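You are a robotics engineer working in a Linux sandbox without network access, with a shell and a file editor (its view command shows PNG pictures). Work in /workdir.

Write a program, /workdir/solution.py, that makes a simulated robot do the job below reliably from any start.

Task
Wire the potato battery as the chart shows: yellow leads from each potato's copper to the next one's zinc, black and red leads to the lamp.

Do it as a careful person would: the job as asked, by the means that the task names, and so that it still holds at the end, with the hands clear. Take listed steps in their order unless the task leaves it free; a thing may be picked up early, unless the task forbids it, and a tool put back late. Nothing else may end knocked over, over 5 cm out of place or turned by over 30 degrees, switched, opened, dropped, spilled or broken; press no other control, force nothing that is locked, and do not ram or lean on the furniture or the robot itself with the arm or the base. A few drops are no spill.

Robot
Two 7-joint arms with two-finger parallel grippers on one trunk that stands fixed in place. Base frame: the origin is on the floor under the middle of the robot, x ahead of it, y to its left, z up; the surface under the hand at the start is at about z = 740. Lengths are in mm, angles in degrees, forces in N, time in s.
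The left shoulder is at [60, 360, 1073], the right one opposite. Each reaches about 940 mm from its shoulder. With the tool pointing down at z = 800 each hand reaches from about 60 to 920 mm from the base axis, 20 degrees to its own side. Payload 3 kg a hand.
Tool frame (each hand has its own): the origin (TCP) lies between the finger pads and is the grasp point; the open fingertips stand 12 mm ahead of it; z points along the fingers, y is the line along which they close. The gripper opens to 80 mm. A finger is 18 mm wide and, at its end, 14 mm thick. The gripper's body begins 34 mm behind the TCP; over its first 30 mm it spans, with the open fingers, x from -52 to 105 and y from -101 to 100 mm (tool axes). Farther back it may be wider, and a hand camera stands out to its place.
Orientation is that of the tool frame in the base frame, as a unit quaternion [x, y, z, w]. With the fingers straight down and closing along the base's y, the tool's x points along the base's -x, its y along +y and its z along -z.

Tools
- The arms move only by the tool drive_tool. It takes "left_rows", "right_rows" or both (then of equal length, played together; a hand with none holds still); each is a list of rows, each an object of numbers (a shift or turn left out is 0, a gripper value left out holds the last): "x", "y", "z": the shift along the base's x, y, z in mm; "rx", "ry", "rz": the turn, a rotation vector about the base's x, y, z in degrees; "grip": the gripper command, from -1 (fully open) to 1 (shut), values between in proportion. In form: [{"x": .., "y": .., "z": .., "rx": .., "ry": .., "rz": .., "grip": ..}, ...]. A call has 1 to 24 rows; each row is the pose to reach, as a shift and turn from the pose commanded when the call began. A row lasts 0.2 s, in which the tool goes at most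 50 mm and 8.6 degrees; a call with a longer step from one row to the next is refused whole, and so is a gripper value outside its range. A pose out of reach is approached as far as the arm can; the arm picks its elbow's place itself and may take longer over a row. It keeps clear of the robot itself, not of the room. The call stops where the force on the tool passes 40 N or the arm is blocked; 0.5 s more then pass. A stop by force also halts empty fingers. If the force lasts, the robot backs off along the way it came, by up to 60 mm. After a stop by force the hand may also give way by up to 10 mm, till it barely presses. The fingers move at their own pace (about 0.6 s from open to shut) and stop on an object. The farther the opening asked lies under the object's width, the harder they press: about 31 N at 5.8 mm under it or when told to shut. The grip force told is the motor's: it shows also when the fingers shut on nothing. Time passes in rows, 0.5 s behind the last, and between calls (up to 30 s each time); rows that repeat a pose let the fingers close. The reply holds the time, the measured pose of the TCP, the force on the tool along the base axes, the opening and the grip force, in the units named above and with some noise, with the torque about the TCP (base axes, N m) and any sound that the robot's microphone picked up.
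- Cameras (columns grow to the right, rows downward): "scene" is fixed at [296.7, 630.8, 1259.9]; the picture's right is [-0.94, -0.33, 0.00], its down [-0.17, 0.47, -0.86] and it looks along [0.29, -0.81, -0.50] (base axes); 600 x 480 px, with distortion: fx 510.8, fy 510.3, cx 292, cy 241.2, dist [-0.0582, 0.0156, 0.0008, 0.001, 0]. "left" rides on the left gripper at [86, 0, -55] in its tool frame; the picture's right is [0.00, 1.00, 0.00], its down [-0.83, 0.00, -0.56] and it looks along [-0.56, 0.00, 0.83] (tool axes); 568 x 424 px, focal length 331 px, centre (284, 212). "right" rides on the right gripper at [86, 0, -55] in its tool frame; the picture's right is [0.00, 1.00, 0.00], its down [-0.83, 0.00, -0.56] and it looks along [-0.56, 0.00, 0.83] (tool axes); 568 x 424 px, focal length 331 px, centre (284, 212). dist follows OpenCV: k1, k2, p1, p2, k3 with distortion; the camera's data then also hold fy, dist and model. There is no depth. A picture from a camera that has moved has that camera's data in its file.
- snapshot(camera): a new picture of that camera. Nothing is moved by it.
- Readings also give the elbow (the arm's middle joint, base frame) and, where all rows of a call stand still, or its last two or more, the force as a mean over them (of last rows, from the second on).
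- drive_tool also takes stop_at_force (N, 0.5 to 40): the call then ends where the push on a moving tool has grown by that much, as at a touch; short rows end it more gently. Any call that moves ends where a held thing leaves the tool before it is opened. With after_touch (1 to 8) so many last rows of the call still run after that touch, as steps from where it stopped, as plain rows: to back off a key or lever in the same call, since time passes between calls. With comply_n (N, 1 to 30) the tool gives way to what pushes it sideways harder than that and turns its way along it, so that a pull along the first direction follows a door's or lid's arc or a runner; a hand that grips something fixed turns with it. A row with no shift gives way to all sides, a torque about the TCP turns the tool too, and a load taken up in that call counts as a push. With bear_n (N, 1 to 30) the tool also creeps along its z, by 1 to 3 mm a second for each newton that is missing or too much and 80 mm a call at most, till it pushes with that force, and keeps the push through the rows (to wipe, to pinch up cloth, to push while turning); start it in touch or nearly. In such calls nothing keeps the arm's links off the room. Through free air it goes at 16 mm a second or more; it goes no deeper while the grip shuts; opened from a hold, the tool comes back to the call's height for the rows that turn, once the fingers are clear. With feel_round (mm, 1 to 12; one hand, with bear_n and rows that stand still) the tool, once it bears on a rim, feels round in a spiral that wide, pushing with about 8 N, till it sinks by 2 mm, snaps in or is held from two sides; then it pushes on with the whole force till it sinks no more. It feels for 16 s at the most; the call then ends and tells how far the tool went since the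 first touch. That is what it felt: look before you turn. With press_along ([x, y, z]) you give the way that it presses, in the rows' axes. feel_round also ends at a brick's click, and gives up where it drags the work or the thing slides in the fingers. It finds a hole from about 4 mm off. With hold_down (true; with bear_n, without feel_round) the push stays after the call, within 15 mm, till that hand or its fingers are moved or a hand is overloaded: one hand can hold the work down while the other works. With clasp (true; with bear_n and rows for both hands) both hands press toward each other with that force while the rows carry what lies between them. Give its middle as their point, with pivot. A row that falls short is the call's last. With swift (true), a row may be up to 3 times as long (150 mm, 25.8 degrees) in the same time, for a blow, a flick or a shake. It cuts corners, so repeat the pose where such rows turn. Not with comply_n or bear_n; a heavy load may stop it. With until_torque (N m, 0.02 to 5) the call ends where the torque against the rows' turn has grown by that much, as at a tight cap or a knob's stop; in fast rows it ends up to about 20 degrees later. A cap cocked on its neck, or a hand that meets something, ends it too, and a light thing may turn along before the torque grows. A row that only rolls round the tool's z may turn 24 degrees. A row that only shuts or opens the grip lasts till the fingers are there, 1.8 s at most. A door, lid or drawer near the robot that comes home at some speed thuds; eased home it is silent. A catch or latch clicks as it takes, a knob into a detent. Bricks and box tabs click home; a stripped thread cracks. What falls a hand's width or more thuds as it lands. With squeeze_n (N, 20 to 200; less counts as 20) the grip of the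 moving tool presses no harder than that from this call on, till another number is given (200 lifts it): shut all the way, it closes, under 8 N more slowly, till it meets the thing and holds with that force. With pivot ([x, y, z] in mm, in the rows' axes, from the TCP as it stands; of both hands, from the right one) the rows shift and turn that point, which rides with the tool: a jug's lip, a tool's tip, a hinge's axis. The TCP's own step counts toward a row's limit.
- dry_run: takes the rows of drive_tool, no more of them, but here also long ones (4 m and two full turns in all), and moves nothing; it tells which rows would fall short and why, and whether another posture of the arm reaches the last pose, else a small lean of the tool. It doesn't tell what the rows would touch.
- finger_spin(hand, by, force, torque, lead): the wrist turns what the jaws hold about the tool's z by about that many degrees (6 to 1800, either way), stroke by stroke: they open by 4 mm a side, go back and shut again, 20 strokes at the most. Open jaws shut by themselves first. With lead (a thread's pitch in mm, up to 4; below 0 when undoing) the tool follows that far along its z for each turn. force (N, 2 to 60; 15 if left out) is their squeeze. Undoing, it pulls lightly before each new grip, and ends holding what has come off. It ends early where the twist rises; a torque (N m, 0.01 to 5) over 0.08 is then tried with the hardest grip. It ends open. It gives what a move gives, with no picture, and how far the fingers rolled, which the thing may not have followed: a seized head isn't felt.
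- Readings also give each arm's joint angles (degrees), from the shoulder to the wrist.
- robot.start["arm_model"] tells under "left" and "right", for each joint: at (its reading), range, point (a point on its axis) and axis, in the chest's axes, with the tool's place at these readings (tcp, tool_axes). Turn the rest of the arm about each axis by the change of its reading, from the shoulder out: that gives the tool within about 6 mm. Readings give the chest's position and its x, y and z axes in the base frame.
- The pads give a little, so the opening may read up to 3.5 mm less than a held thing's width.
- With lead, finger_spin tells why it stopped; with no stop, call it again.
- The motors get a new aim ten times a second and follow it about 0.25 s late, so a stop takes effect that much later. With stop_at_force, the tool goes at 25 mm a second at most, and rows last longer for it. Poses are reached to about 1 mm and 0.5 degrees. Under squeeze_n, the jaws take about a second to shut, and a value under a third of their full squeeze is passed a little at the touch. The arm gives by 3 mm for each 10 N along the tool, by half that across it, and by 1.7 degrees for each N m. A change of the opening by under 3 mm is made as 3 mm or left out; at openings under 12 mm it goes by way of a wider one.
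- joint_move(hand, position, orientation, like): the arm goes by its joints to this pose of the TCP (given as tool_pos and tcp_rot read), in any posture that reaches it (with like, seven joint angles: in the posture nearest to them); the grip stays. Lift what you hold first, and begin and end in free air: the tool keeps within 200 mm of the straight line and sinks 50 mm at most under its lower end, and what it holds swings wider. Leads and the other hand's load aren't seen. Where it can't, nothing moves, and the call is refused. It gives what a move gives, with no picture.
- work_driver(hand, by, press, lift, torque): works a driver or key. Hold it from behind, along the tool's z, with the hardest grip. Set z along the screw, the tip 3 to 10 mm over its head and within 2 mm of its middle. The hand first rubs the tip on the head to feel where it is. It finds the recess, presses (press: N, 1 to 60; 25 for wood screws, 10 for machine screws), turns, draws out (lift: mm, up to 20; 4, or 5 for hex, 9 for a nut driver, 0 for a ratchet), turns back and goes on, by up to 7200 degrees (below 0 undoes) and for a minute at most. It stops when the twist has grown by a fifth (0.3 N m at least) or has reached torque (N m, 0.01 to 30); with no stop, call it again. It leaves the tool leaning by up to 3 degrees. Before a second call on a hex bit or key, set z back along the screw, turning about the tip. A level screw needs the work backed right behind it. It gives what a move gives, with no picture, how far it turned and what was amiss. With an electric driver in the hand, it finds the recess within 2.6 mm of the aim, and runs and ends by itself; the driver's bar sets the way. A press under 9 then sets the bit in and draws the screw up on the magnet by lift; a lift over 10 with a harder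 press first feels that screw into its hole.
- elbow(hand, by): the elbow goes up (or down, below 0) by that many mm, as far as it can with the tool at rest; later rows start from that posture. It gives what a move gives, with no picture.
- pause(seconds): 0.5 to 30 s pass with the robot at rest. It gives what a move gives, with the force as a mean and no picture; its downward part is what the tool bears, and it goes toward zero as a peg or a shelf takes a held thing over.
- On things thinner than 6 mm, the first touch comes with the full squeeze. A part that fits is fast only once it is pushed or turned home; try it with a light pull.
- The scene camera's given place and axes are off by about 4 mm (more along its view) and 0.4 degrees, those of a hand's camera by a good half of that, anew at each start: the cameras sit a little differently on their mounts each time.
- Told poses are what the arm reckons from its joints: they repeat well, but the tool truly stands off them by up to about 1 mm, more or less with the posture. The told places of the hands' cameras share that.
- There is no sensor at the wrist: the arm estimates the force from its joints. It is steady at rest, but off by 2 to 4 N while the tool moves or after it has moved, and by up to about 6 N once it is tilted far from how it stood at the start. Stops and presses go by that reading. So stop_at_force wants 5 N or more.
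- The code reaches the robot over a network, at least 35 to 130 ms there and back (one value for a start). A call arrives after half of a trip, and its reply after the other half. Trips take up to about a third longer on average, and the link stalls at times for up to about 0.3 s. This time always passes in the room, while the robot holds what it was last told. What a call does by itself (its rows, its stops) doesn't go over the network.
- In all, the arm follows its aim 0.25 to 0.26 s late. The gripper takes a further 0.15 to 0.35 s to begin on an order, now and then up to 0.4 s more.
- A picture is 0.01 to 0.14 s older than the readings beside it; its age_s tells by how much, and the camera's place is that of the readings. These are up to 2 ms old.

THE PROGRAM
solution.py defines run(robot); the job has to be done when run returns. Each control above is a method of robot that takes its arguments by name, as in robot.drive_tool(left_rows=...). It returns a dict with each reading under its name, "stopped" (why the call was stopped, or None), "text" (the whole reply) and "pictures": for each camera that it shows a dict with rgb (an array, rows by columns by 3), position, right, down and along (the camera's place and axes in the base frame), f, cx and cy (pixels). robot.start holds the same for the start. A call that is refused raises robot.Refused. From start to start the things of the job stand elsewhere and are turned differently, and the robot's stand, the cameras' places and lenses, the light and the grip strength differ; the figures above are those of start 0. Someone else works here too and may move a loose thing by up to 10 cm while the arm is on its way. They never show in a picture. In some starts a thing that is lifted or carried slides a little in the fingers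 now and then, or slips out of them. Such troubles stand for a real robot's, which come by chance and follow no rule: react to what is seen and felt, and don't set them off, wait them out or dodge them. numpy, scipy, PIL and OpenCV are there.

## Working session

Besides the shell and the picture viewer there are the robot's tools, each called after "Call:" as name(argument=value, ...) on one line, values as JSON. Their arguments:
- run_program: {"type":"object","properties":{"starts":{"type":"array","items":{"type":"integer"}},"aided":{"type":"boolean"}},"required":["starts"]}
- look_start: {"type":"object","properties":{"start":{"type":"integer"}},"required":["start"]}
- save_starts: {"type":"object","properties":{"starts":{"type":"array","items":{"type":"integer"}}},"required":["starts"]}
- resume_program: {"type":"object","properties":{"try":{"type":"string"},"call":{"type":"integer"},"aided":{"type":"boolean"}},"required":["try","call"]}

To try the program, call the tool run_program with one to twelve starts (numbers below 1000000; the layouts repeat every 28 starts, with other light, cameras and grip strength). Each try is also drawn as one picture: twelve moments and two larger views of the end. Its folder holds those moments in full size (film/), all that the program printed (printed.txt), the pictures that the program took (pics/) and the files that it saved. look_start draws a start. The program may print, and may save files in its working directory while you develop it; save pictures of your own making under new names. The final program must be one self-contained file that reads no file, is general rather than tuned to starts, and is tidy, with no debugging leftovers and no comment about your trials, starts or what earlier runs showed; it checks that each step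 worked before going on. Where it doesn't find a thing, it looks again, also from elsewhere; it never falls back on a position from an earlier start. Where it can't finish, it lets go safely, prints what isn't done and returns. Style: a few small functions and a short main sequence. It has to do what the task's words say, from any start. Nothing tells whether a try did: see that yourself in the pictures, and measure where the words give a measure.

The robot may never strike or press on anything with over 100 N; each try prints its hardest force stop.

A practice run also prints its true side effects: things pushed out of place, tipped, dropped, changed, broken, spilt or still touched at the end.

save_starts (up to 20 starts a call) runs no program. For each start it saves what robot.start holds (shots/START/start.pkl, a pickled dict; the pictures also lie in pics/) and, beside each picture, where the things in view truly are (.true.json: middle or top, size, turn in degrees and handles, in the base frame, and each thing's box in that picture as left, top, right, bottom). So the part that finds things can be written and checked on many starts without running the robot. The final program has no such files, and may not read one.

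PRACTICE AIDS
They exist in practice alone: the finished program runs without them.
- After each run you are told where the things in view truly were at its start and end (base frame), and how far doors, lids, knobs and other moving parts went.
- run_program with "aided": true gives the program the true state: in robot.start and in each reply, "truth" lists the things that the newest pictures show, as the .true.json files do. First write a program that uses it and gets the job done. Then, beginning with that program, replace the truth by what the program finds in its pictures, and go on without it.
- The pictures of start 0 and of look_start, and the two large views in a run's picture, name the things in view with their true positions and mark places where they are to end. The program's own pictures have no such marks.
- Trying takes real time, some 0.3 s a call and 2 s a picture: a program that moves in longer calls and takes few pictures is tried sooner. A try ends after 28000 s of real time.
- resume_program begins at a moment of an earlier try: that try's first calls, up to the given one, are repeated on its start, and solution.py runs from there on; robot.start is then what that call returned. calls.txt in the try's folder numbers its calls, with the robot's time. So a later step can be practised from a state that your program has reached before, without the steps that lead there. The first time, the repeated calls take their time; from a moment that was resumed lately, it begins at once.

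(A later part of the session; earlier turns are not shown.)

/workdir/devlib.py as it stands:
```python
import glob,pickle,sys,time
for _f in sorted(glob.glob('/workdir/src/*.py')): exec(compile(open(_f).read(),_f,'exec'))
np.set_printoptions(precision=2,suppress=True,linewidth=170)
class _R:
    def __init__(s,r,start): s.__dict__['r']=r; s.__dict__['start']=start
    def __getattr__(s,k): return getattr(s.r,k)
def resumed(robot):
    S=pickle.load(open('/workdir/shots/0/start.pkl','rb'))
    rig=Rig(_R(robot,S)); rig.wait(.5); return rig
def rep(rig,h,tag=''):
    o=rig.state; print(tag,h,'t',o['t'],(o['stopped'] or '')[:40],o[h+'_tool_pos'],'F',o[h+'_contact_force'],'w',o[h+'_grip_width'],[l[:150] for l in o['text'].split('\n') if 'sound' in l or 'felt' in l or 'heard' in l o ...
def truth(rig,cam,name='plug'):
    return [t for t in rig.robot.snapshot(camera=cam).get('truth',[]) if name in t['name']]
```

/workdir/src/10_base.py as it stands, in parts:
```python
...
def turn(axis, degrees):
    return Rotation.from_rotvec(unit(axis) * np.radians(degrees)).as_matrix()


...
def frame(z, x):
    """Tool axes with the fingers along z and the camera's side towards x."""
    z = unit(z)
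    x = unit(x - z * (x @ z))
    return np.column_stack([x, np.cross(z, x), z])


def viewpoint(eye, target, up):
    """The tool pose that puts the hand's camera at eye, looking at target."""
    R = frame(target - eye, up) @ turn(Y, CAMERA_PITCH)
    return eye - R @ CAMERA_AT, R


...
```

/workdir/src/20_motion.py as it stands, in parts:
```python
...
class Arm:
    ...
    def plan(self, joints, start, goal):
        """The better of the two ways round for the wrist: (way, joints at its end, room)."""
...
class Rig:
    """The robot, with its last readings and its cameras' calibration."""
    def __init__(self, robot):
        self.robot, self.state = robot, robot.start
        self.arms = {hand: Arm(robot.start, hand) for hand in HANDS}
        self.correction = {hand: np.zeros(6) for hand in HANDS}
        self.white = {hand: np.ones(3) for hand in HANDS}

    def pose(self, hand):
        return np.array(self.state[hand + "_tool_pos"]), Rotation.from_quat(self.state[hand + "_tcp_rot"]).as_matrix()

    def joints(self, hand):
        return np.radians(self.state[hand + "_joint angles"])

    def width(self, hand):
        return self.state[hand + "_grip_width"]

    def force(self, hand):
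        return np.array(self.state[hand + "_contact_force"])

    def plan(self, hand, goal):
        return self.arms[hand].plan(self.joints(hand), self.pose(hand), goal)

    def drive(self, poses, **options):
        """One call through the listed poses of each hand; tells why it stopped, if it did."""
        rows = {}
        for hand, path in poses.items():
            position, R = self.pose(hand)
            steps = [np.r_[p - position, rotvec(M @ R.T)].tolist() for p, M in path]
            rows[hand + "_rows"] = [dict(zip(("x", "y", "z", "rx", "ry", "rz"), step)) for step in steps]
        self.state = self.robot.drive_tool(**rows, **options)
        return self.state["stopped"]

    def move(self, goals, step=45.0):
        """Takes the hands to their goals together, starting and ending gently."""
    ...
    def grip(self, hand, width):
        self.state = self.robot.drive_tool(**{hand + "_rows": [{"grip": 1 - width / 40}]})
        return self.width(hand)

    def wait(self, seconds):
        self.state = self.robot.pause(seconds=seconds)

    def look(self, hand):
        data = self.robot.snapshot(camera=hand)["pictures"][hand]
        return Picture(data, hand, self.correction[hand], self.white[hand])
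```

View /workdir/view/a.png

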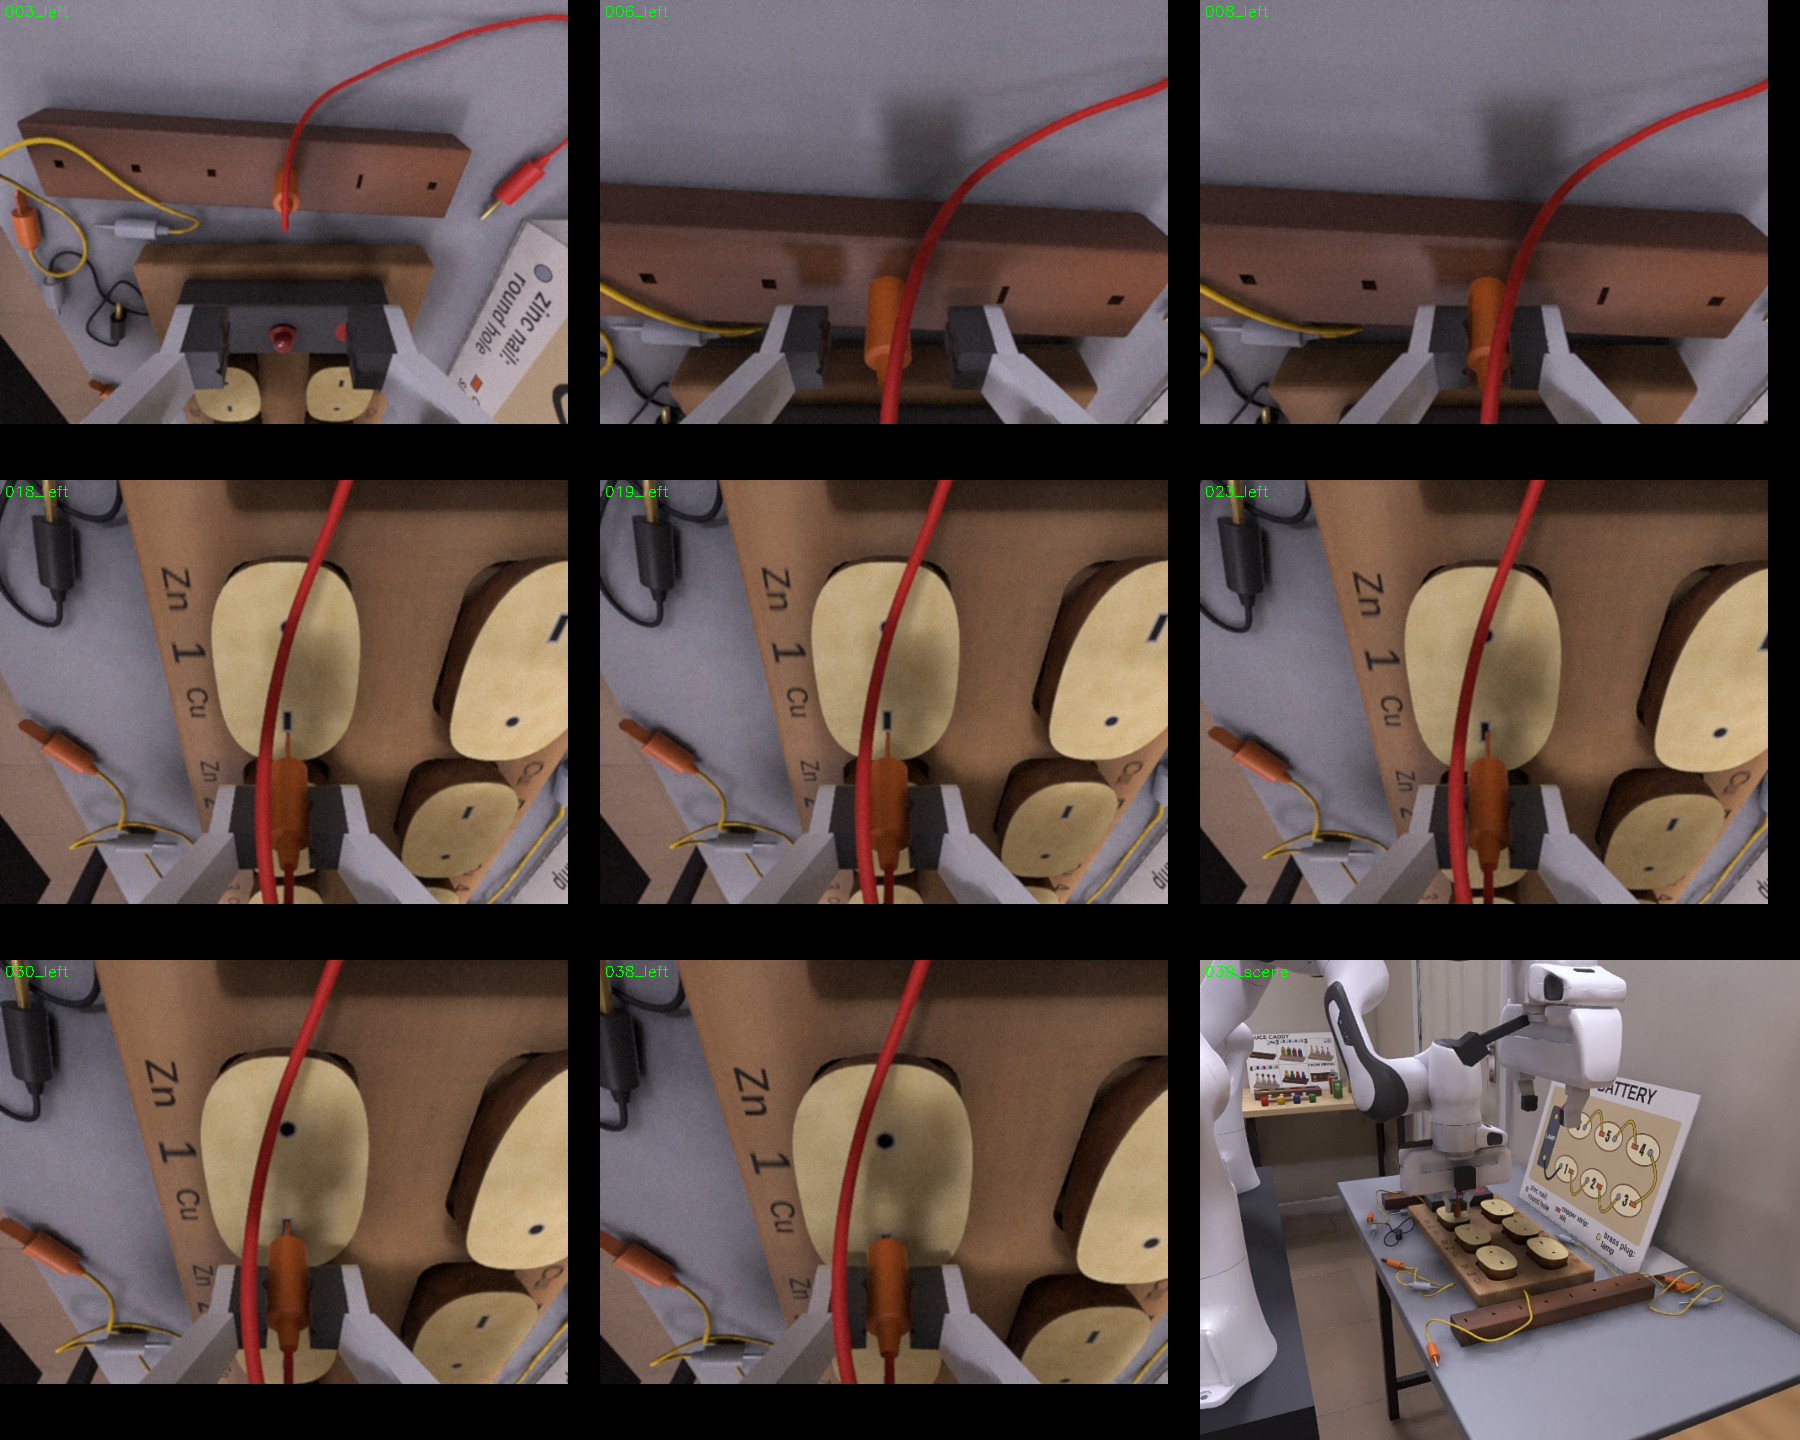

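```bash
cd /workdir && cat > solution.py <<'E'
import sys; sys.path.insert(0,'/workdir')
from devlib import *
def tr(rig,h):
    t=min(truth(rig,h,'copper'),key=lambda t:np.linalg.norm(np.array(t['centre'])-[460,-145,800])); print('  T',t['centre'],t['yaw'],t['tilt'],t['foot_top_z']); return t
def run(robot):
    rig=resumed(robot); h='left'; R=frame(-Z,Y)
    H=np.array([505.5-45,-222.8+78,787.3])
    rig.grip(h,30); rig.wait(1); rep(rig,h,'open'); tr(rig,h)
    rig.move({h:(H+[0,0,27],R)}); rig.grip(h,0); tr(rig,h)
    o=robot.drive_tool(left_rows=[dict(z=-k) for k in range(1,10)]+[dict(z=-9)]*3); rig.state=o; rep(rig,h,'push9'); tr(rig,h)
    o=robot.drive_tool(left_rows=[dict(z=-k) for k in range(1,6)]+[dict(z=-5)]*3); rig.state=o; rep(rig,h,'push14'); tr(rig,h)
    o=robot.drive_tool(left_rows=[dict(z=k) for k in range(1,10)]); rig.state=o; rep(rig,h,'relax'); tr(rig,h)
    rig.grip(h,30); rep(rig,h,'open'); tr(rig,h)
    rig.move({h:(H+[0,0,100],R)})
    rig.move({h:viewpoint(H+[-110,0,35],H+[0,0,5],-X)}) if False else None
    rig.move({h:(H+[-10,0,60],frame(-Z+.45*X,-X))}); rig.look(h)
    rig.move({h:(H+[0,0,100],R)}); t=tr(rig,h)
    rig.move({h:(np.array(t['centre'])+[0,0,16],R)},15); rig.grip(h,0)
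    for k in range(10):
        rig.state=robot.drive_tool(left_rows=[dict(z=2.5)]); rep(rig,h,'pull')
    tr(rig,h)
E
```

```text
(no output)
```

Call:
resume_program(try="012_start20", call=32, aided=true)

```text
start 20: the program crashed; ended at 35 s after 5 calls; force stops 0; side effects: pb lead red01 is still touched; picture: runs/013_start20/film.png
truly, at the start (base frame, mm): black lead middle [363.0, -62.0, 745.0]; black lamp plug middle [365.0, -84.0, 746.0], turned -17.0 degrees; zinc nail plug middle [324.0, -52.0, 746.0], turned 165.0 degrees; red lead middle [583.0, 110.0, 767.0]; red lamp plug middle [647.0, 46.0, 746.0], turned -28.0 degrees; copper strip plug middle [507.0, 65.0, 775.0], turned -94.0 degrees; yellow lead middle [384.0, 35.0, 758.0]; copper strip plug middle [333.0, 21.0, 746.0], turned 167.0 degrees; zinc nail plug middle [402.0, 15.0, 746.0], turned -95.0 degrees; yellow lead middle [405.0, -442.0, 765.0]; copper strip plug middle [311.0, -462.0, 746.0], turned 172.0 degrees; zinc nail plug middle [529.0, -397.0, 746.0], turned 84.0 degrees; yellow lead middle [352.0, -286.0, 751.0]; copper strip plug middle [325.0, -199.0, 746.0], turned -144.0 degrees; zinc nail plug middle [351.0, -296.0, 748.0], turned 38.0 degrees; yellow lead middle [697.0, -481.0, 755.0]
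truly, at the end (base frame, mm): black lead middle [363.0, -62.0, 745.0]; black lamp plug middle [365.0, -84.0, 746.0], turned -17.0 degrees; zinc nail plug middle [324.0, -52.0, 746.0], turned 165.0 degrees; red lead middle [484.0, -37.0, 787.0]; copper strip plug middle [460.0, -145.0, 797.0], turned -90.0 degrees; yellow lead middle [384.0, 35.0, 758.0]; copper strip plug middle [333.0, 21.0, 746.0], turned 167.0 degrees; zinc nail plug middle [402.0, 15.0, 746.0], turned -95.0 degrees; yellow lead middle [405.0, -442.0, 765.0]; copper strip plug middle [311.0, -462.0, 746.0], turned 172.0 degrees; zinc nail plug middle [529.0, -397.0, 746.0], turned 84.0 degrees; yellow lead middle [352.0, -286.0, 751.0]; copper strip plug middle [325.0, -199.0, 746.0], turned -144.0 degrees; zinc nail plug middle [351.0, -296.0, 748.0], turned 38.0 degrees; yellow lead middle [697.0, -481.0, 755.0]; copper strip plug middle [715.0, -428.0, 746.0], turned 35.0 degrees
open left t 33.7  [460.6, -145.3, 811.9] F [-1.3, -0.6, 0.8] w 30.2 []
  T [460.0, -145.0, 797.0] -90.0 2 [772.0, 823.0]
Traceback (most recent call last):
  File "solution.py", line 9, in run
    rig.move({h:(H+[0,0,27],R)}); rig.grip(h,0); tr(rig,h)
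    ~~~~~~~~^^^^^^^^^^^^^^^^^^^^
  File "/workdir/src/20_motion.py", line 111, in move
    raise Setback(f"a move fell short ({stopped or 'out of reach'})")
devlib.Setback: a move fell short (out of reach)
```

```bash
cd /workdir && cat > solution.py <<'E'
import sys; sys.path.insert(0,'/workdir')
from devlib import *
def tr(rig,h):
    t=min(truth(rig,h,'copper'),key=lambda t:np.linalg.norm(np.array(t['centre'])-[460,-145,800])); print('  T',t['centre'],t['yaw'],t['tilt'],t['foot_top_z']); return t
def run(robot):
    rig=resumed(robot); h='left'; R=frame(-Z,Y)
    H=np.array([505.5-45,-222.8+78,787.3]); rep(rig,h,'start')
    rig.grip(h,30); print(rig.state['text'][:260]); rig.wait(1); rep(rig,h,'open')
    rig.state=robot.drive_tool(left_rows=[dict(z=2.5)]); rep(rig,h,'up2.5');  print(rig.state['text'][-300:])
    rig.state=robot.drive_tool(left_rows=[dict(z=10)]); rep(rig,h,'up10')
    rig.move({h:(H+[0,0,27],R)}); rig.grip(h,0); tr(rig,h)
    o=robot.drive_tool(left_rows=[dict(z=-k) for k in range(1,10)]+[dict(z=-9)]*3); rig.state=o; rep(rig,h,'push9'); tr(rig,h)
    o=robot.drive_tool(left_rows=[dict(z=-k) for k in range(1,6)]+[dict(z=-5)]*3); rig.state=o; rep(rig,h,'push14'); tr(rig,h)
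    o=robot.drive_tool(left_rows=[dict(z=k) for k in range(1,10)]); rig.state=o; rep(rig,h,'relax'); tr(rig,h)
    rig.grip(h,30); rep(rig,h,'open'); tr(rig,h)
    rig.move({h:(H+[0,0,100],R)})
    rig.move({h:(H+[-10,0,60],frame(-Z+.45*X,-X))}); rig.look(h)
    rig.move({h:(H+[0,0,100],R)}); t=tr(rig,h)
    rig.move({h:(np.array(t['centre'])+[0,0,16],R)},15); rig.grip(h,0)
    for k in range(8):
        rig.state=robot.drive_tool(left_rows=[dict(z=2.5)]); rep(rig,h,'pull')
    tr(rig,h)
E
```

```text
(no output)
```

Call:
resume_program(try="012_start20", call=32, aided=true)

```text
start 20: the program ran to its end; ended at 65 s after 32 calls; force stops 0; side effects: pb lead red01 b is still touched; picture: runs/014_start20/film.png
truly, at the start (base frame, mm): black lead middle [363.0, -62.0, 745.0]; black lamp plug middle [365.0, -84.0, 746.0], turned -17.0 degrees; zinc nail plug middle [324.0, -52.0, 746.0], turned 165.0 degrees; red lead middle [583.0, 110.0, 767.0]; red lamp plug middle [647.0, 46.0, 746.0], turned -28.0 degrees; copper strip plug middle [507.0, 65.0, 775.0], turned -94.0 degrees; yellow lead middle [384.0, 35.0, 758.0]; copper strip plug middle [333.0, 21.0, 746.0], turned 167.0 degrees; zinc nail plug middle [402.0, 15.0, 746.0], turned -95.0 degrees; yellow lead middle [405.0, -442.0, 765.0]; copper strip plug middle [311.0, -462.0, 746.0], turned 172.0 degrees; zinc nail plug middle [529.0, -397.0, 746.0], turned 84.0 degrees; yellow lead middle [352.0, -286.0, 751.0]; copper strip plug middle [325.0, -199.0, 746.0], turned -144.0 degrees; zinc nail plug middle [351.0, -296.0, 748.0], turned 38.0 degrees; yellow lead middle [697.0, -481.0, 755.0]
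truly, at the end (base frame, mm): black lead middle [363.0, -62.0, 745.0]; black lamp plug middle [365.0, -84.0, 746.0], turned -17.0 degrees; zinc nail plug middle [324.0, -52.0, 746.0], turned 165.0 degrees; red lead middle [483.0, -37.0, 796.0]; copper strip plug middle [460.0, -145.0, 815.0], turned -90.0 degrees; yellow lead middle [384.0, 35.0, 758.0]; copper strip plug middle [333.0, 21.0, 746.0], turned 167.0 degrees; zinc nail plug middle [402.0, 15.0, 746.0], turned -95.0 degrees; yellow lead middle [405.0, -442.0, 765.0]; copper strip plug middle [311.0, -462.0, 746.0], turned 172.0 degrees; zinc nail plug middle [529.0, -397.0, 746.0], turned 84.0 degrees; yellow lead middle [352.0, -286.0, 751.0]; copper strip plug middle [325.0, -199.0, 746.0], turned -144.0 degrees; zinc nail plug middle [351.0, -296.0, 748.0], turned 38.0 degrees; yellow lead middle [697.0, -481.0, 755.0]; copper strip plug middle [715.0, -428.0, 746.0], turned 35.0 degrees
start left t 30.1  [460.8, -145.4, 811.9] F [-7.4, 6.7, 22.2] w 12.2 []
t: 32.1
left_tool_pos: [460.6, -145.3, 811.9]
left_tcp_rot: [0.709, 0.705, 0.0, 0.0]
left_contact_force: [-1.3, -0.6, 0.8]
left_mean force: [-1.46, -0.36, 0.9]
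left_torque: [0.16, -0.09, 0.09]
left_grip_width: 30.2
left_grasp_force: 0.0
left_joint angles: [36.
open left t 33.7  [460.6, -145.3, 811.9] F [-1.3, -0.6, 0.8] w 30.2 []
up2.5 left t 34.5  [461.1, -144.3, 804.4] F [-1.7, -0.4, 1.3] w 30.2 []
width: 79.9
right_grasp_force: 0.1
right_joint angles: [-9.0, -23.2, -7.8, 145.9, -3.6, 57.1, -14.2]
right_elbow: [9.1, -363.0, 1395.9]
left joints allow a turn about the tool's z of: [200.0, -190.0]
chest position: [-0.2, -0.1, 1072.9]
chest axes: [[1.0, 0.0, 0.0], [0.0, 1.0, 0.0], [0.0, 0.0, 1.0]]
up10 left t 35.3  [460.7, -144.5, 814.8] F [-1.3, -0.7, 1.0] w 30.2 []
  T [460.0, -145.0, 797.0] -90.0 2 [772.0, 823.0]
push9 left t 40.3  [460.9, -145.3, 813.2] F [-5.2, 5.6, 18.4] w 12.2 []
  T [460.0, -145.0, 797.0] -90.0 2 [771.0, 823.0]
push14 left t 42.6  [460.9, -145.4, 811.2] F [-6.3, 6.3, 23.3] w 12.2 ['heard: snap']
  T [460.0, -145.0, 796.0] -90.0 2 [770.0, 821.0]
relax left t 45.1  [460.8, -145.3, 810.7] F [-1.3, -0.7, 5.3] w 12.2 []
  T [460.0, -144.0, 795.0] -90.0 2 [769.0, 821.0]
open left t 47.0  [460.8, -145.3, 810.8] F [0.1, -0.9, 1.5] w 30.2 []
  T [460.0, -144.0, 795.0] -90.0 2 [769.0, 821.0]
  T [460.0, -144.0, 795.0] -90.0 2 [769.0, 821.0]
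pull left t 59.1  [460.0, -143.5, 811.3] F [0.3, -2.0, -4.2] w 11.9 []
pull left t 59.9  [460.0, -143.4, 811.4] F [1.4, -3.5, -10.3] w 11.9 []
pull left t 60.7  [460.1, -143.3, 814.4] F [0.9, -1.9, -10.1] w 11.9 []
pull left t 61.5  [460.0, -143.6, 820.3] F [0.4, 1.2, -2.5] w 11.9 []
pull left t 62.2  [459.9, -143.7, 822.7] F [0.5, 0.3, -2.6] w 11.9 []
pull left t 63.0  [460.1, -143.8, 826.6] F [-0.8, -0.5, 0.2] w 11.9 ['heard: pop']
pull left t 63.8  [460.0, -143.8, 828.3] F [-0.8, 0.7, 1.2] w 11.9 []
pull left t 64.6  [459.9, -143.7, 830.7] F [-0.3, 1.1, 0.6] w 11.9 []
  T [460.0, -145.0, 815.0] -90.0 1 [789.0, 840.0]
```

```bash
cd /workdir && python3 - <<'E'
s=open('src/20_motion.py').read()
s=s.replace('''        self.white = {hand: np.ones(3) for hand in HANDS}

''','''        self.white = {hand: np.ones(3) for hand in HANDS}
        self.aim = {hand: self.pose(hand) for hand in HANDS}

''')
s=s.replace("self.arms[hand].plan(self.joints(hand), self.pose(hand), goal)","self.arms[hand].plan(self.joints(hand), self.aim[hand], goal)")
s=s.replace("""            position, R = self.pose(hand)
            steps""","""            position, R = self.aim[hand]
            steps""")
s=s.replace("""        self.state = self.robot.drive_tool(**rows, **options)
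        return""","""        self.state = self.robot.drive_tool(**rows, **options)
        lost = self.state["stopped"] or "out of reach" in self.state["text"]
        self.aim.update({hand: self.pose(hand) if lost else path[-1] for hand, path in poses.items()})
        return""")
s=s.replace("""        position, R = self.pose(hand)
        self.move({hand: (position + by""","""        position, R = self.aim[hand]
        self.move({hand: (position + by""")
open('src/20_motion.py','w').write(s)
s=open('devlib.py').read()
s=s.replace("rig.wait(.5); return rig","rig.wait(.5); rig.aim={h:rig.pose(h) for h in HANDS}; return rig")
open('devlib.py','w').write(s)
E
grep -h -o ".\{200\}out of reach.\{200\}" runs/*/printed.txt | head -2; grep -h "reach" runs/*/printed.txt | head -3 | cut -c1-400; sed -n 12,18p runs/012_start20/calls.txt
cat > solution.py <<'E'
import sys; sys.path.insert(0,'/workdir')
from devlib import *
def tr(rig,h):
    t=min(truth(rig,h,'copper'),key=lambda t:np.linalg.norm(np.array(t['centre'])-[460,-145,800])); print('  T',np.array(t['centre'])-rig.pose(h)[0],t['yaw'],t['tilt']); return t
def run(robot):
    rig=resumed(robot); h='left'; R=frame(-Z,Y)
    H=np.array([505.5-45,-222.8+78,787.3]); rep(rig,h,'start')
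    tip=np.array([0,0,42.7])
    for dx,dy,roll,tx in ((0,0,0,0),(1,0,0,0),(-1,0,0,0),(-2,0,0,0),(2,0,0,0),(0,2,0,0),(0,-2,0,0),(0,0,14,0),(0,0,-6,0),(0,0,24,0),(0,0,-16,0),(0,3.5,0,0),(0,-3.5,0,0),(3,0,0,0),(-3,0,0,0),(0,0,39,0)):
        M=turn(Z,roll)@R; p=H+[dx,dy,0]-M@tip
        rig.move({h:(p+5*Z,M)})
        rig.drive({h:[(p-k*Z,M) for k in (-2,0,2,4,6,6)]}); print(dx,dy,roll,(rig.pose(h)[0]-p).round(1),rig.force(h),rig.width(h),end='')
        rig.move({h:(p+6*Z,M)}); tr(rig,h)
E
```

```text
go e=24.3 a=0.2 left t 7.6 None [622.8, -162.9, 959.3] F [-0.5, 1.4, 1.8] w 79.9 0.1 q [38.6, 64.2, 7.1, 32.5, 1.1, 91.9, 42.1] ['left hand out of reach, approached as far as the arm can: row 5 (row 5: the arm is stretched; short by 24.0 mm and 0.0 degrees)']
0.17401933670043945 {'stopped': None, 'text': 'right hand would fall short: row 1 (row 1: the arm is stretched; short by 358.0 mm and 0.0 degrees; no clear posture reaches the last pose from here)', 'right hand would fall short': 'row 1 (row 1: the arm is stretched; short by 358.0 mm and 0.0 degrees; no clear posture reaches the last pose from here)', 'pictures': {}}
0.5277352333068848 {'stopped': None, 'text': 'right hand would fall short: row 2 (row 2: joint 7 at its end (1 is at the shoulder); short by 0.0 mm and 10.0 degrees; another posture of the arm reaches the last pose)', 'right hand would fall short': 'row 2 (row 2: joint 7 at its end (1 is at the shoulder); short by 0.0 mm and 10.0 degrees; another posture of the arm reaches the last pose)', 'pictur
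12 14.3 s drive_tool
13 16.3 s drive_tool
14 17.7 s drive_tool
15 17.8 s snapshot
16 17.9 s snapshot
17 18.6 s drive_tool
18 19.4 s drive_tool
```

Call:
resume_program(try="012_start20", call=15, aided=true)

```text
start 20: the program ran to its end; ended at 80 s after 65 calls; force stops 0; side effects: pb lead red01 b is still touched; picture: runs/015_start20/film.png
truly, at the start (base frame, mm): black lead middle [363.0, -62.0, 745.0]; black lamp plug middle [365.0, -84.0, 746.0], turned -17.0 degrees; zinc nail plug middle [324.0, -52.0, 746.0], turned 165.0 degrees; red lead middle [583.0, 110.0, 767.0]; red lamp plug middle [647.0, 46.0, 746.0], turned -28.0 degrees; copper strip plug middle [507.0, 65.0, 775.0], turned -94.0 degrees; yellow lead middle [384.0, 35.0, 758.0]; copper strip plug middle [333.0, 21.0, 746.0], turned 167.0 degrees; zinc nail plug middle [402.0, 15.0, 746.0], turned -95.0 degrees; yellow lead middle [405.0, -442.0, 765.0]; copper strip plug middle [311.0, -462.0, 746.0], turned 172.0 degrees; zinc nail plug middle [529.0, -397.0, 746.0], turned 84.0 degrees; yellow lead middle [352.0, -286.0, 751.0]; copper strip plug middle [325.0, -199.0, 746.0], turned -144.0 degrees; zinc nail plug middle [351.0, -296.0, 748.0], turned 38.0 degrees; yellow lead middle [697.0, -481.0, 755.0]
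truly, at the end (base frame, mm): black lead middle [363.0, -62.0, 745.0]; black lamp plug middle [365.0, -84.0, 746.0], turned -17.0 degrees; zinc nail plug middle [324.0, -52.0, 746.0], turned 165.0 degrees; red lead middle [482.0, -40.0, 801.0]; copper strip plug middle [460.0, -143.0, 819.0], turned -55.0 degrees; yellow lead middle [384.0, 35.0, 758.0]; copper strip plug middle [333.0, 21.0, 746.0], turned 167.0 degrees; zinc nail plug middle [402.0, 15.0, 746.0], turned -95.0 degrees; yellow lead middle [405.0, -442.0, 765.0]; copper strip plug middle [311.0, -462.0, 746.0], turned 172.0 degrees; zinc nail plug middle [529.0, -397.0, 746.0], turned 84.0 degrees; yellow lead middle [352.0, -286.0, 751.0]; copper strip plug middle [325.0, -199.0, 746.0], turned -144.0 degrees; zinc nail plug middle [351.0, -296.0, 748.0], turned 38.0 degrees; yellow lead middle [697.0, -481.0, 755.0]; copper strip plug middle [715.0, -428.0, 746.0], turned 35.0 degrees
start left t 18.9  [460.6, -144.8, 837.1] F [-1.0, 0.4, 0.8] w 11.5 []
0 0 0 [ 0.1  0.3 -3.4] [-2.1  2.   6.7] 11.5  T [ -0.4  -0.3 -16.5] -94.0 0
1 0 0 [ 0.8 -0.8 -0.8] [-0.8  1.4 10.8] 11.5  T [  0.2  -0.8 -16.4] -94.0 1
-1 0 0 [ 0.9  0.  -3.8] [-2.   2.5  4. ] 11.5  T [ -0.1  -0.7 -16.8] -94.0 1
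-2 0 0 [ 1.5  0.2 -4.1] [-0.3  2.9  4.7] 11.5  T [ -0.4  -0.1 -16.6] -94.0 1
2 0 0 [ 1.  -0.3 -1. ] [-2.6  2.8 11.4] 12.2  T [ -0.7  -0.5 -16.5] -94.0 1
0 2 0 [-0.2 -0.9 -4.1] [-2.  -2.2  5.2] 12.2  T [ -0.6  -0.1 -15.9] -94.0 1
0 -2 0 [ 0.6  0.5 -2. ] [-1.6  0.9  7.7] 12.2  T [ -0.7  -0.6 -16.7] -94.0 1
0 0 14 [ 0.2 -0.9 -3. ] [-3.  -0.2  8.4] 12.2  T [ -0.1  -0.7 -16.9] -81.0 2
0 0 -6 [ 0.1 -0.8 -3.2] [-2.7 -0.6  6.3] 12.2  T [  0.1   0.  -16.8] -100.0 2
0 0 24 [ 0.5 -0.5 -1.9] [-2.5 -0.3 10. ] 12.2  T [ -0.3  -0.3 -16.5] -71.0 3
0 0 -16 [-0.4 -0.3 -2. ] [-2.7  1.2  9.3] 12.2  T [ -0.7  -0.2 -15.9] -110.0 3
0 3.5 0 [ 0.9 -0.9 -1. ] [-3.1  0.6 11.3] 12.2  T [  0.1  -0.2 -16.4] -94.0 3
0 -3.5 0 [ 0.5  0.8 -2.9] [-2.9  3.1  9.9] 12.2  T [ -0.5   0.4 -16.2] -94.0 4
3 0 0 [ 1.1 -0.3 -1. ] [-1.3  0.4 11.5] 12.2  T [ -0.2   0.7 -16.2] -94.0 4
-3 0 0 [ 1.4 -0.6 -0.8] [-2.5  1.1  9. ] 12.2  T [ -0.3   0.7 -15.7] -94.0 5
0 0 39 [ 0.9 -0.6 -1.2] [-0.5 -0.8 10.1] 12.2  T [ -0.9   0.8 -16.3] -55.0 6
```

```bash
cd /workdir && cat > solution.py <<'E'
import sys; sys.path.insert(0,'/workdir')
from devlib import *
def tr(rig,h):
    t=min(truth(rig,h,'copper'),key=lambda t:np.linalg.norm(np.array(t['centre'])-[460,-145,800])); print('  T',t['centre'],np.array(t['centre'])-rig.pose(h)[0],t['yaw'],t['tilt']); return t
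def run(robot):
    rig=resumed(robot); h='left'; R=frame(-Z,Y)
    H=np.array([505.5-45,-222.8+78,787.3])
    tip=np.array([0,0,42.7]); p=H+[-.5,0,0]-R@tip
    rig.move({h:(p+5*Z,R)})
    rig.drive({h:[(p-k*Z,R) for k in (-2,0,2,4,6,9,12,15,15)]}); rep(rig,h,'a'); tr(rig,h)
    for k in range(8):
        f=rig.force(h); a=rig.aim[h][0]+[.15*f[0],.15*f[1],-2]; rig.drive({h:[(a,R)]*2}); rep(rig,h,'b %s'%(a-p).round(1))
        if 'snap' in rig.state['text']: break
    tr(rig,h)
    rig.move({h:(rig.pose(h)[0],R)}); rep(rig,h,'relax'); rig.move({h:(p+12*Z,R)},3); rep(rig,h,'out'); t=tr(rig,h)
    p=p+Z*(rig.pose(h)[0][2]-t['centre'][2]-17.2)
    rig.drive({h:[(p-k*Z,R) for k in (-6,-2,0,2,4,6,9,12,15,15)]}); rep(rig,h,'a'); t=tr(rig,h)
    rig.move({h:(rig.pose(h)[0],R)}); rig.grip(h,22); top=np.r_[p[:2],t['centre'][2]+18.5+12+2]
    rig.move({h:(top,R)}); rig.grip(h,8); rep(rig,h,'sleeve'); rig.look(h)
    for k in range(8):
        a=rig.aim[h][0]-2.5*Z; rig.drive({h:[(a,R)]*2}); rep(rig,h,'c %s'%(a-top).round(1))
        if 'snap' in rig.state['text']: break
    tr(rig,h); rig.move({h:(top,R)}); rig.grip(h,30); tr(rig,h)
E
```

```text
(no output)
```

Call:
resume_program(try="012_start20", call=15, aided=true)

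```text
start 20: the program ran to its end; ended at 50 s after 34 calls; force stops 0; side effects: none; picture: runs/016_start20/film.png
truly, at the start (base frame, mm): black lead middle [363.0, -62.0, 745.0]; black lamp plug middle [365.0, -84.0, 746.0], turned -17.0 degrees; zinc nail plug middle [324.0, -52.0, 746.0], turned 165.0 degrees; red lead middle [583.0, 110.0, 767.0]; red lamp plug middle [647.0, 46.0, 746.0], turned -28.0 degrees; copper strip plug middle [507.0, 65.0, 775.0], turned -94.0 degrees; yellow lead middle [384.0, 35.0, 758.0]; copper strip plug middle [333.0, 21.0, 746.0], turned 167.0 degrees; zinc nail plug middle [402.0, 15.0, 746.0], turned -95.0 degrees; yellow lead middle [405.0, -442.0, 765.0]; copper strip plug middle [311.0, -462.0, 746.0], turned 172.0 degrees; zinc nail plug middle [529.0, -397.0, 746.0], turned 84.0 degrees; yellow lead middle [352.0, -286.0, 751.0]; copper strip plug middle [325.0, -199.0, 746.0], turned -144.0 degrees; zinc nail plug middle [351.0, -296.0, 748.0], turned 38.0 degrees; yellow lead middle [697.0, -481.0, 755.0]
truly, at the end (base frame, mm): black lead middle [363.0, -62.0, 745.0]; black lamp plug middle [365.0, -84.0, 746.0], turned -17.0 degrees; zinc nail plug middle [324.0, -52.0, 746.0], turned 165.0 degrees; red lead middle [482.0, -36.0, 792.0]; copper strip plug middle [460.0, -144.0, 796.0], turned -90.0 degrees; yellow lead middle [384.0, 35.0, 758.0]; copper strip plug middle [333.0, 21.0, 746.0], turned 167.0 degrees; zinc nail plug middle [402.0, 15.0, 746.0], turned -95.0 degrees; yellow lead middle [405.0, -442.0, 765.0]; copper strip plug middle [311.0, -462.0, 746.0], turned 172.0 degrees; zinc nail plug middle [529.0, -397.0, 746.0], turned 84.0 degrees; yellow lead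 middle [352.0, -286.0, 751.0]; copper strip plug middle [325.0, -199.0, 746.0], turned -144.0 degrees; zinc nail plug middle [351.0, -296.0, 748.0], turned 38.0 degrees; yellow lead middle [697.0, -481.0, 755.0]; copper strip plug middle [715.0, -428.0, 746.0], turned 35.0 degrees
a left t 22.0  [460.4, -144.6, 819.3] F [-2.9, 1.5, 8.8] w 11.9 []
  T [460.0, -145.0, 803.0] [ -0.4  -0.4 -16.3] -93.0 3
b [ -0.4   0.2 -17. ] left t 23.1  [460.4, -145.0, 817.7] F [-2.8, 3.7, 10.1] w 11.9 []
b [ -0.9   0.8 -19. ] left t 24.1  [460.2, -144.9, 816.9] F [-1.3, 0.5, 10.1] w 11.9 []
b [ -1.1   0.9 -21. ] left t 25.1  [460.4, -144.8, 816.3] F [-1.9, 1.4, 12.9] w 11.9 []
b [ -1.3   1.1 -23. ] left t 26.1  [460.4, -144.7, 815.7] F [-2.9, 2.7, 16.2] w 11.9 []
b [ -1.8   1.5 -25. ] left t 27.1  [460.1, -144.5, 814.9] F [-1.5, 2.2, 17.5] w 11.9 []
b [ -2.    1.8 -27. ] left t 28.1  [460.3, -144.4, 813.6] F [-1.9, 3.0, 19.1] w 11.9 []
b [ -2.3   2.2 -29. ] left t 29.1  [460.2, -144.5, 812.4] F [-0.5, 1.8, 20.3] w 11.9 ['heard: snap']
  T [460.0, -145.0, 796.0] [ -0.2  -0.5 -16.4] -93.0 2
relax left t 29.9  [460.3, -144.4, 812.0] F [0.2, -2.6, 0.2] w 11.9 []
out left t 32.7  [460.9, -144.3, 842.1] F [-0.6, -0.7, 0.6] w 11.9 ['heard: pop']
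  T [461.0, -145.0, 826.0] [  0.1  -0.7 -16.1] -93.0 1
a left t 35.4  [460.4, -144.5, 817.4] F [-1.7, 2.7, 8.4] w 11.9 []
  T [460.0, -145.0, 801.0] [ -0.4  -0.5 -16.4] -93.0 2
sleeve left t 39.4  [461.0, -145.1, 833.6] F [0.4, -0.7, 0.7] w 7.6 []
c [ 0.   0.  -2.5] left t 40.5  [460.8, -145.2, 831.8] F [-0.5, -0.5, 1.8] w 7.9 []
c [ 0.  0. -5.] left t 41.5  [461.1, -145.6, 831.6] F [-1.2, 0.4, 6.6] w 7.9 []
c [ 0.   0.  -7.5] left t 42.5  [461.1, -145.0, 830.7] F [-1.1, -1.1, 7.8] w 7.9 []
c [  0.   0. -10.] left t 43.5  [461.3, -145.5, 830.2] F [-2.2, 0.0, 12.6] w 7.9 []
c [  0.    0.  -12.5] left t 44.5  [461.2, -145.6, 829.4] F [-3.2, 1.7, 16.6] w 7.9 []
c [  0.   0. -15.] left t 45.5  [461.3, -145.4, 828.9] F [-4.1, 3.4, 20.6] w 7.9 []
c [  0.    0.  -17.5] left t 46.5  [461.3, -145.3, 828.2] F [-4.7, 4.1, 22.7] w 7.9 []
c [  0.   0. -20.] left t 47.4  [461.4, -145.5, 827.4] F [-5.7, 5.7, 26.6] w 7.9 []
  T [460.0, -145.0, 797.0] [ -1.4   0.5 -30.4] -90.0 3
  T [460.0, -144.0, 796.0] [ -0.4   0.5 -37.3] -90.0 2
```

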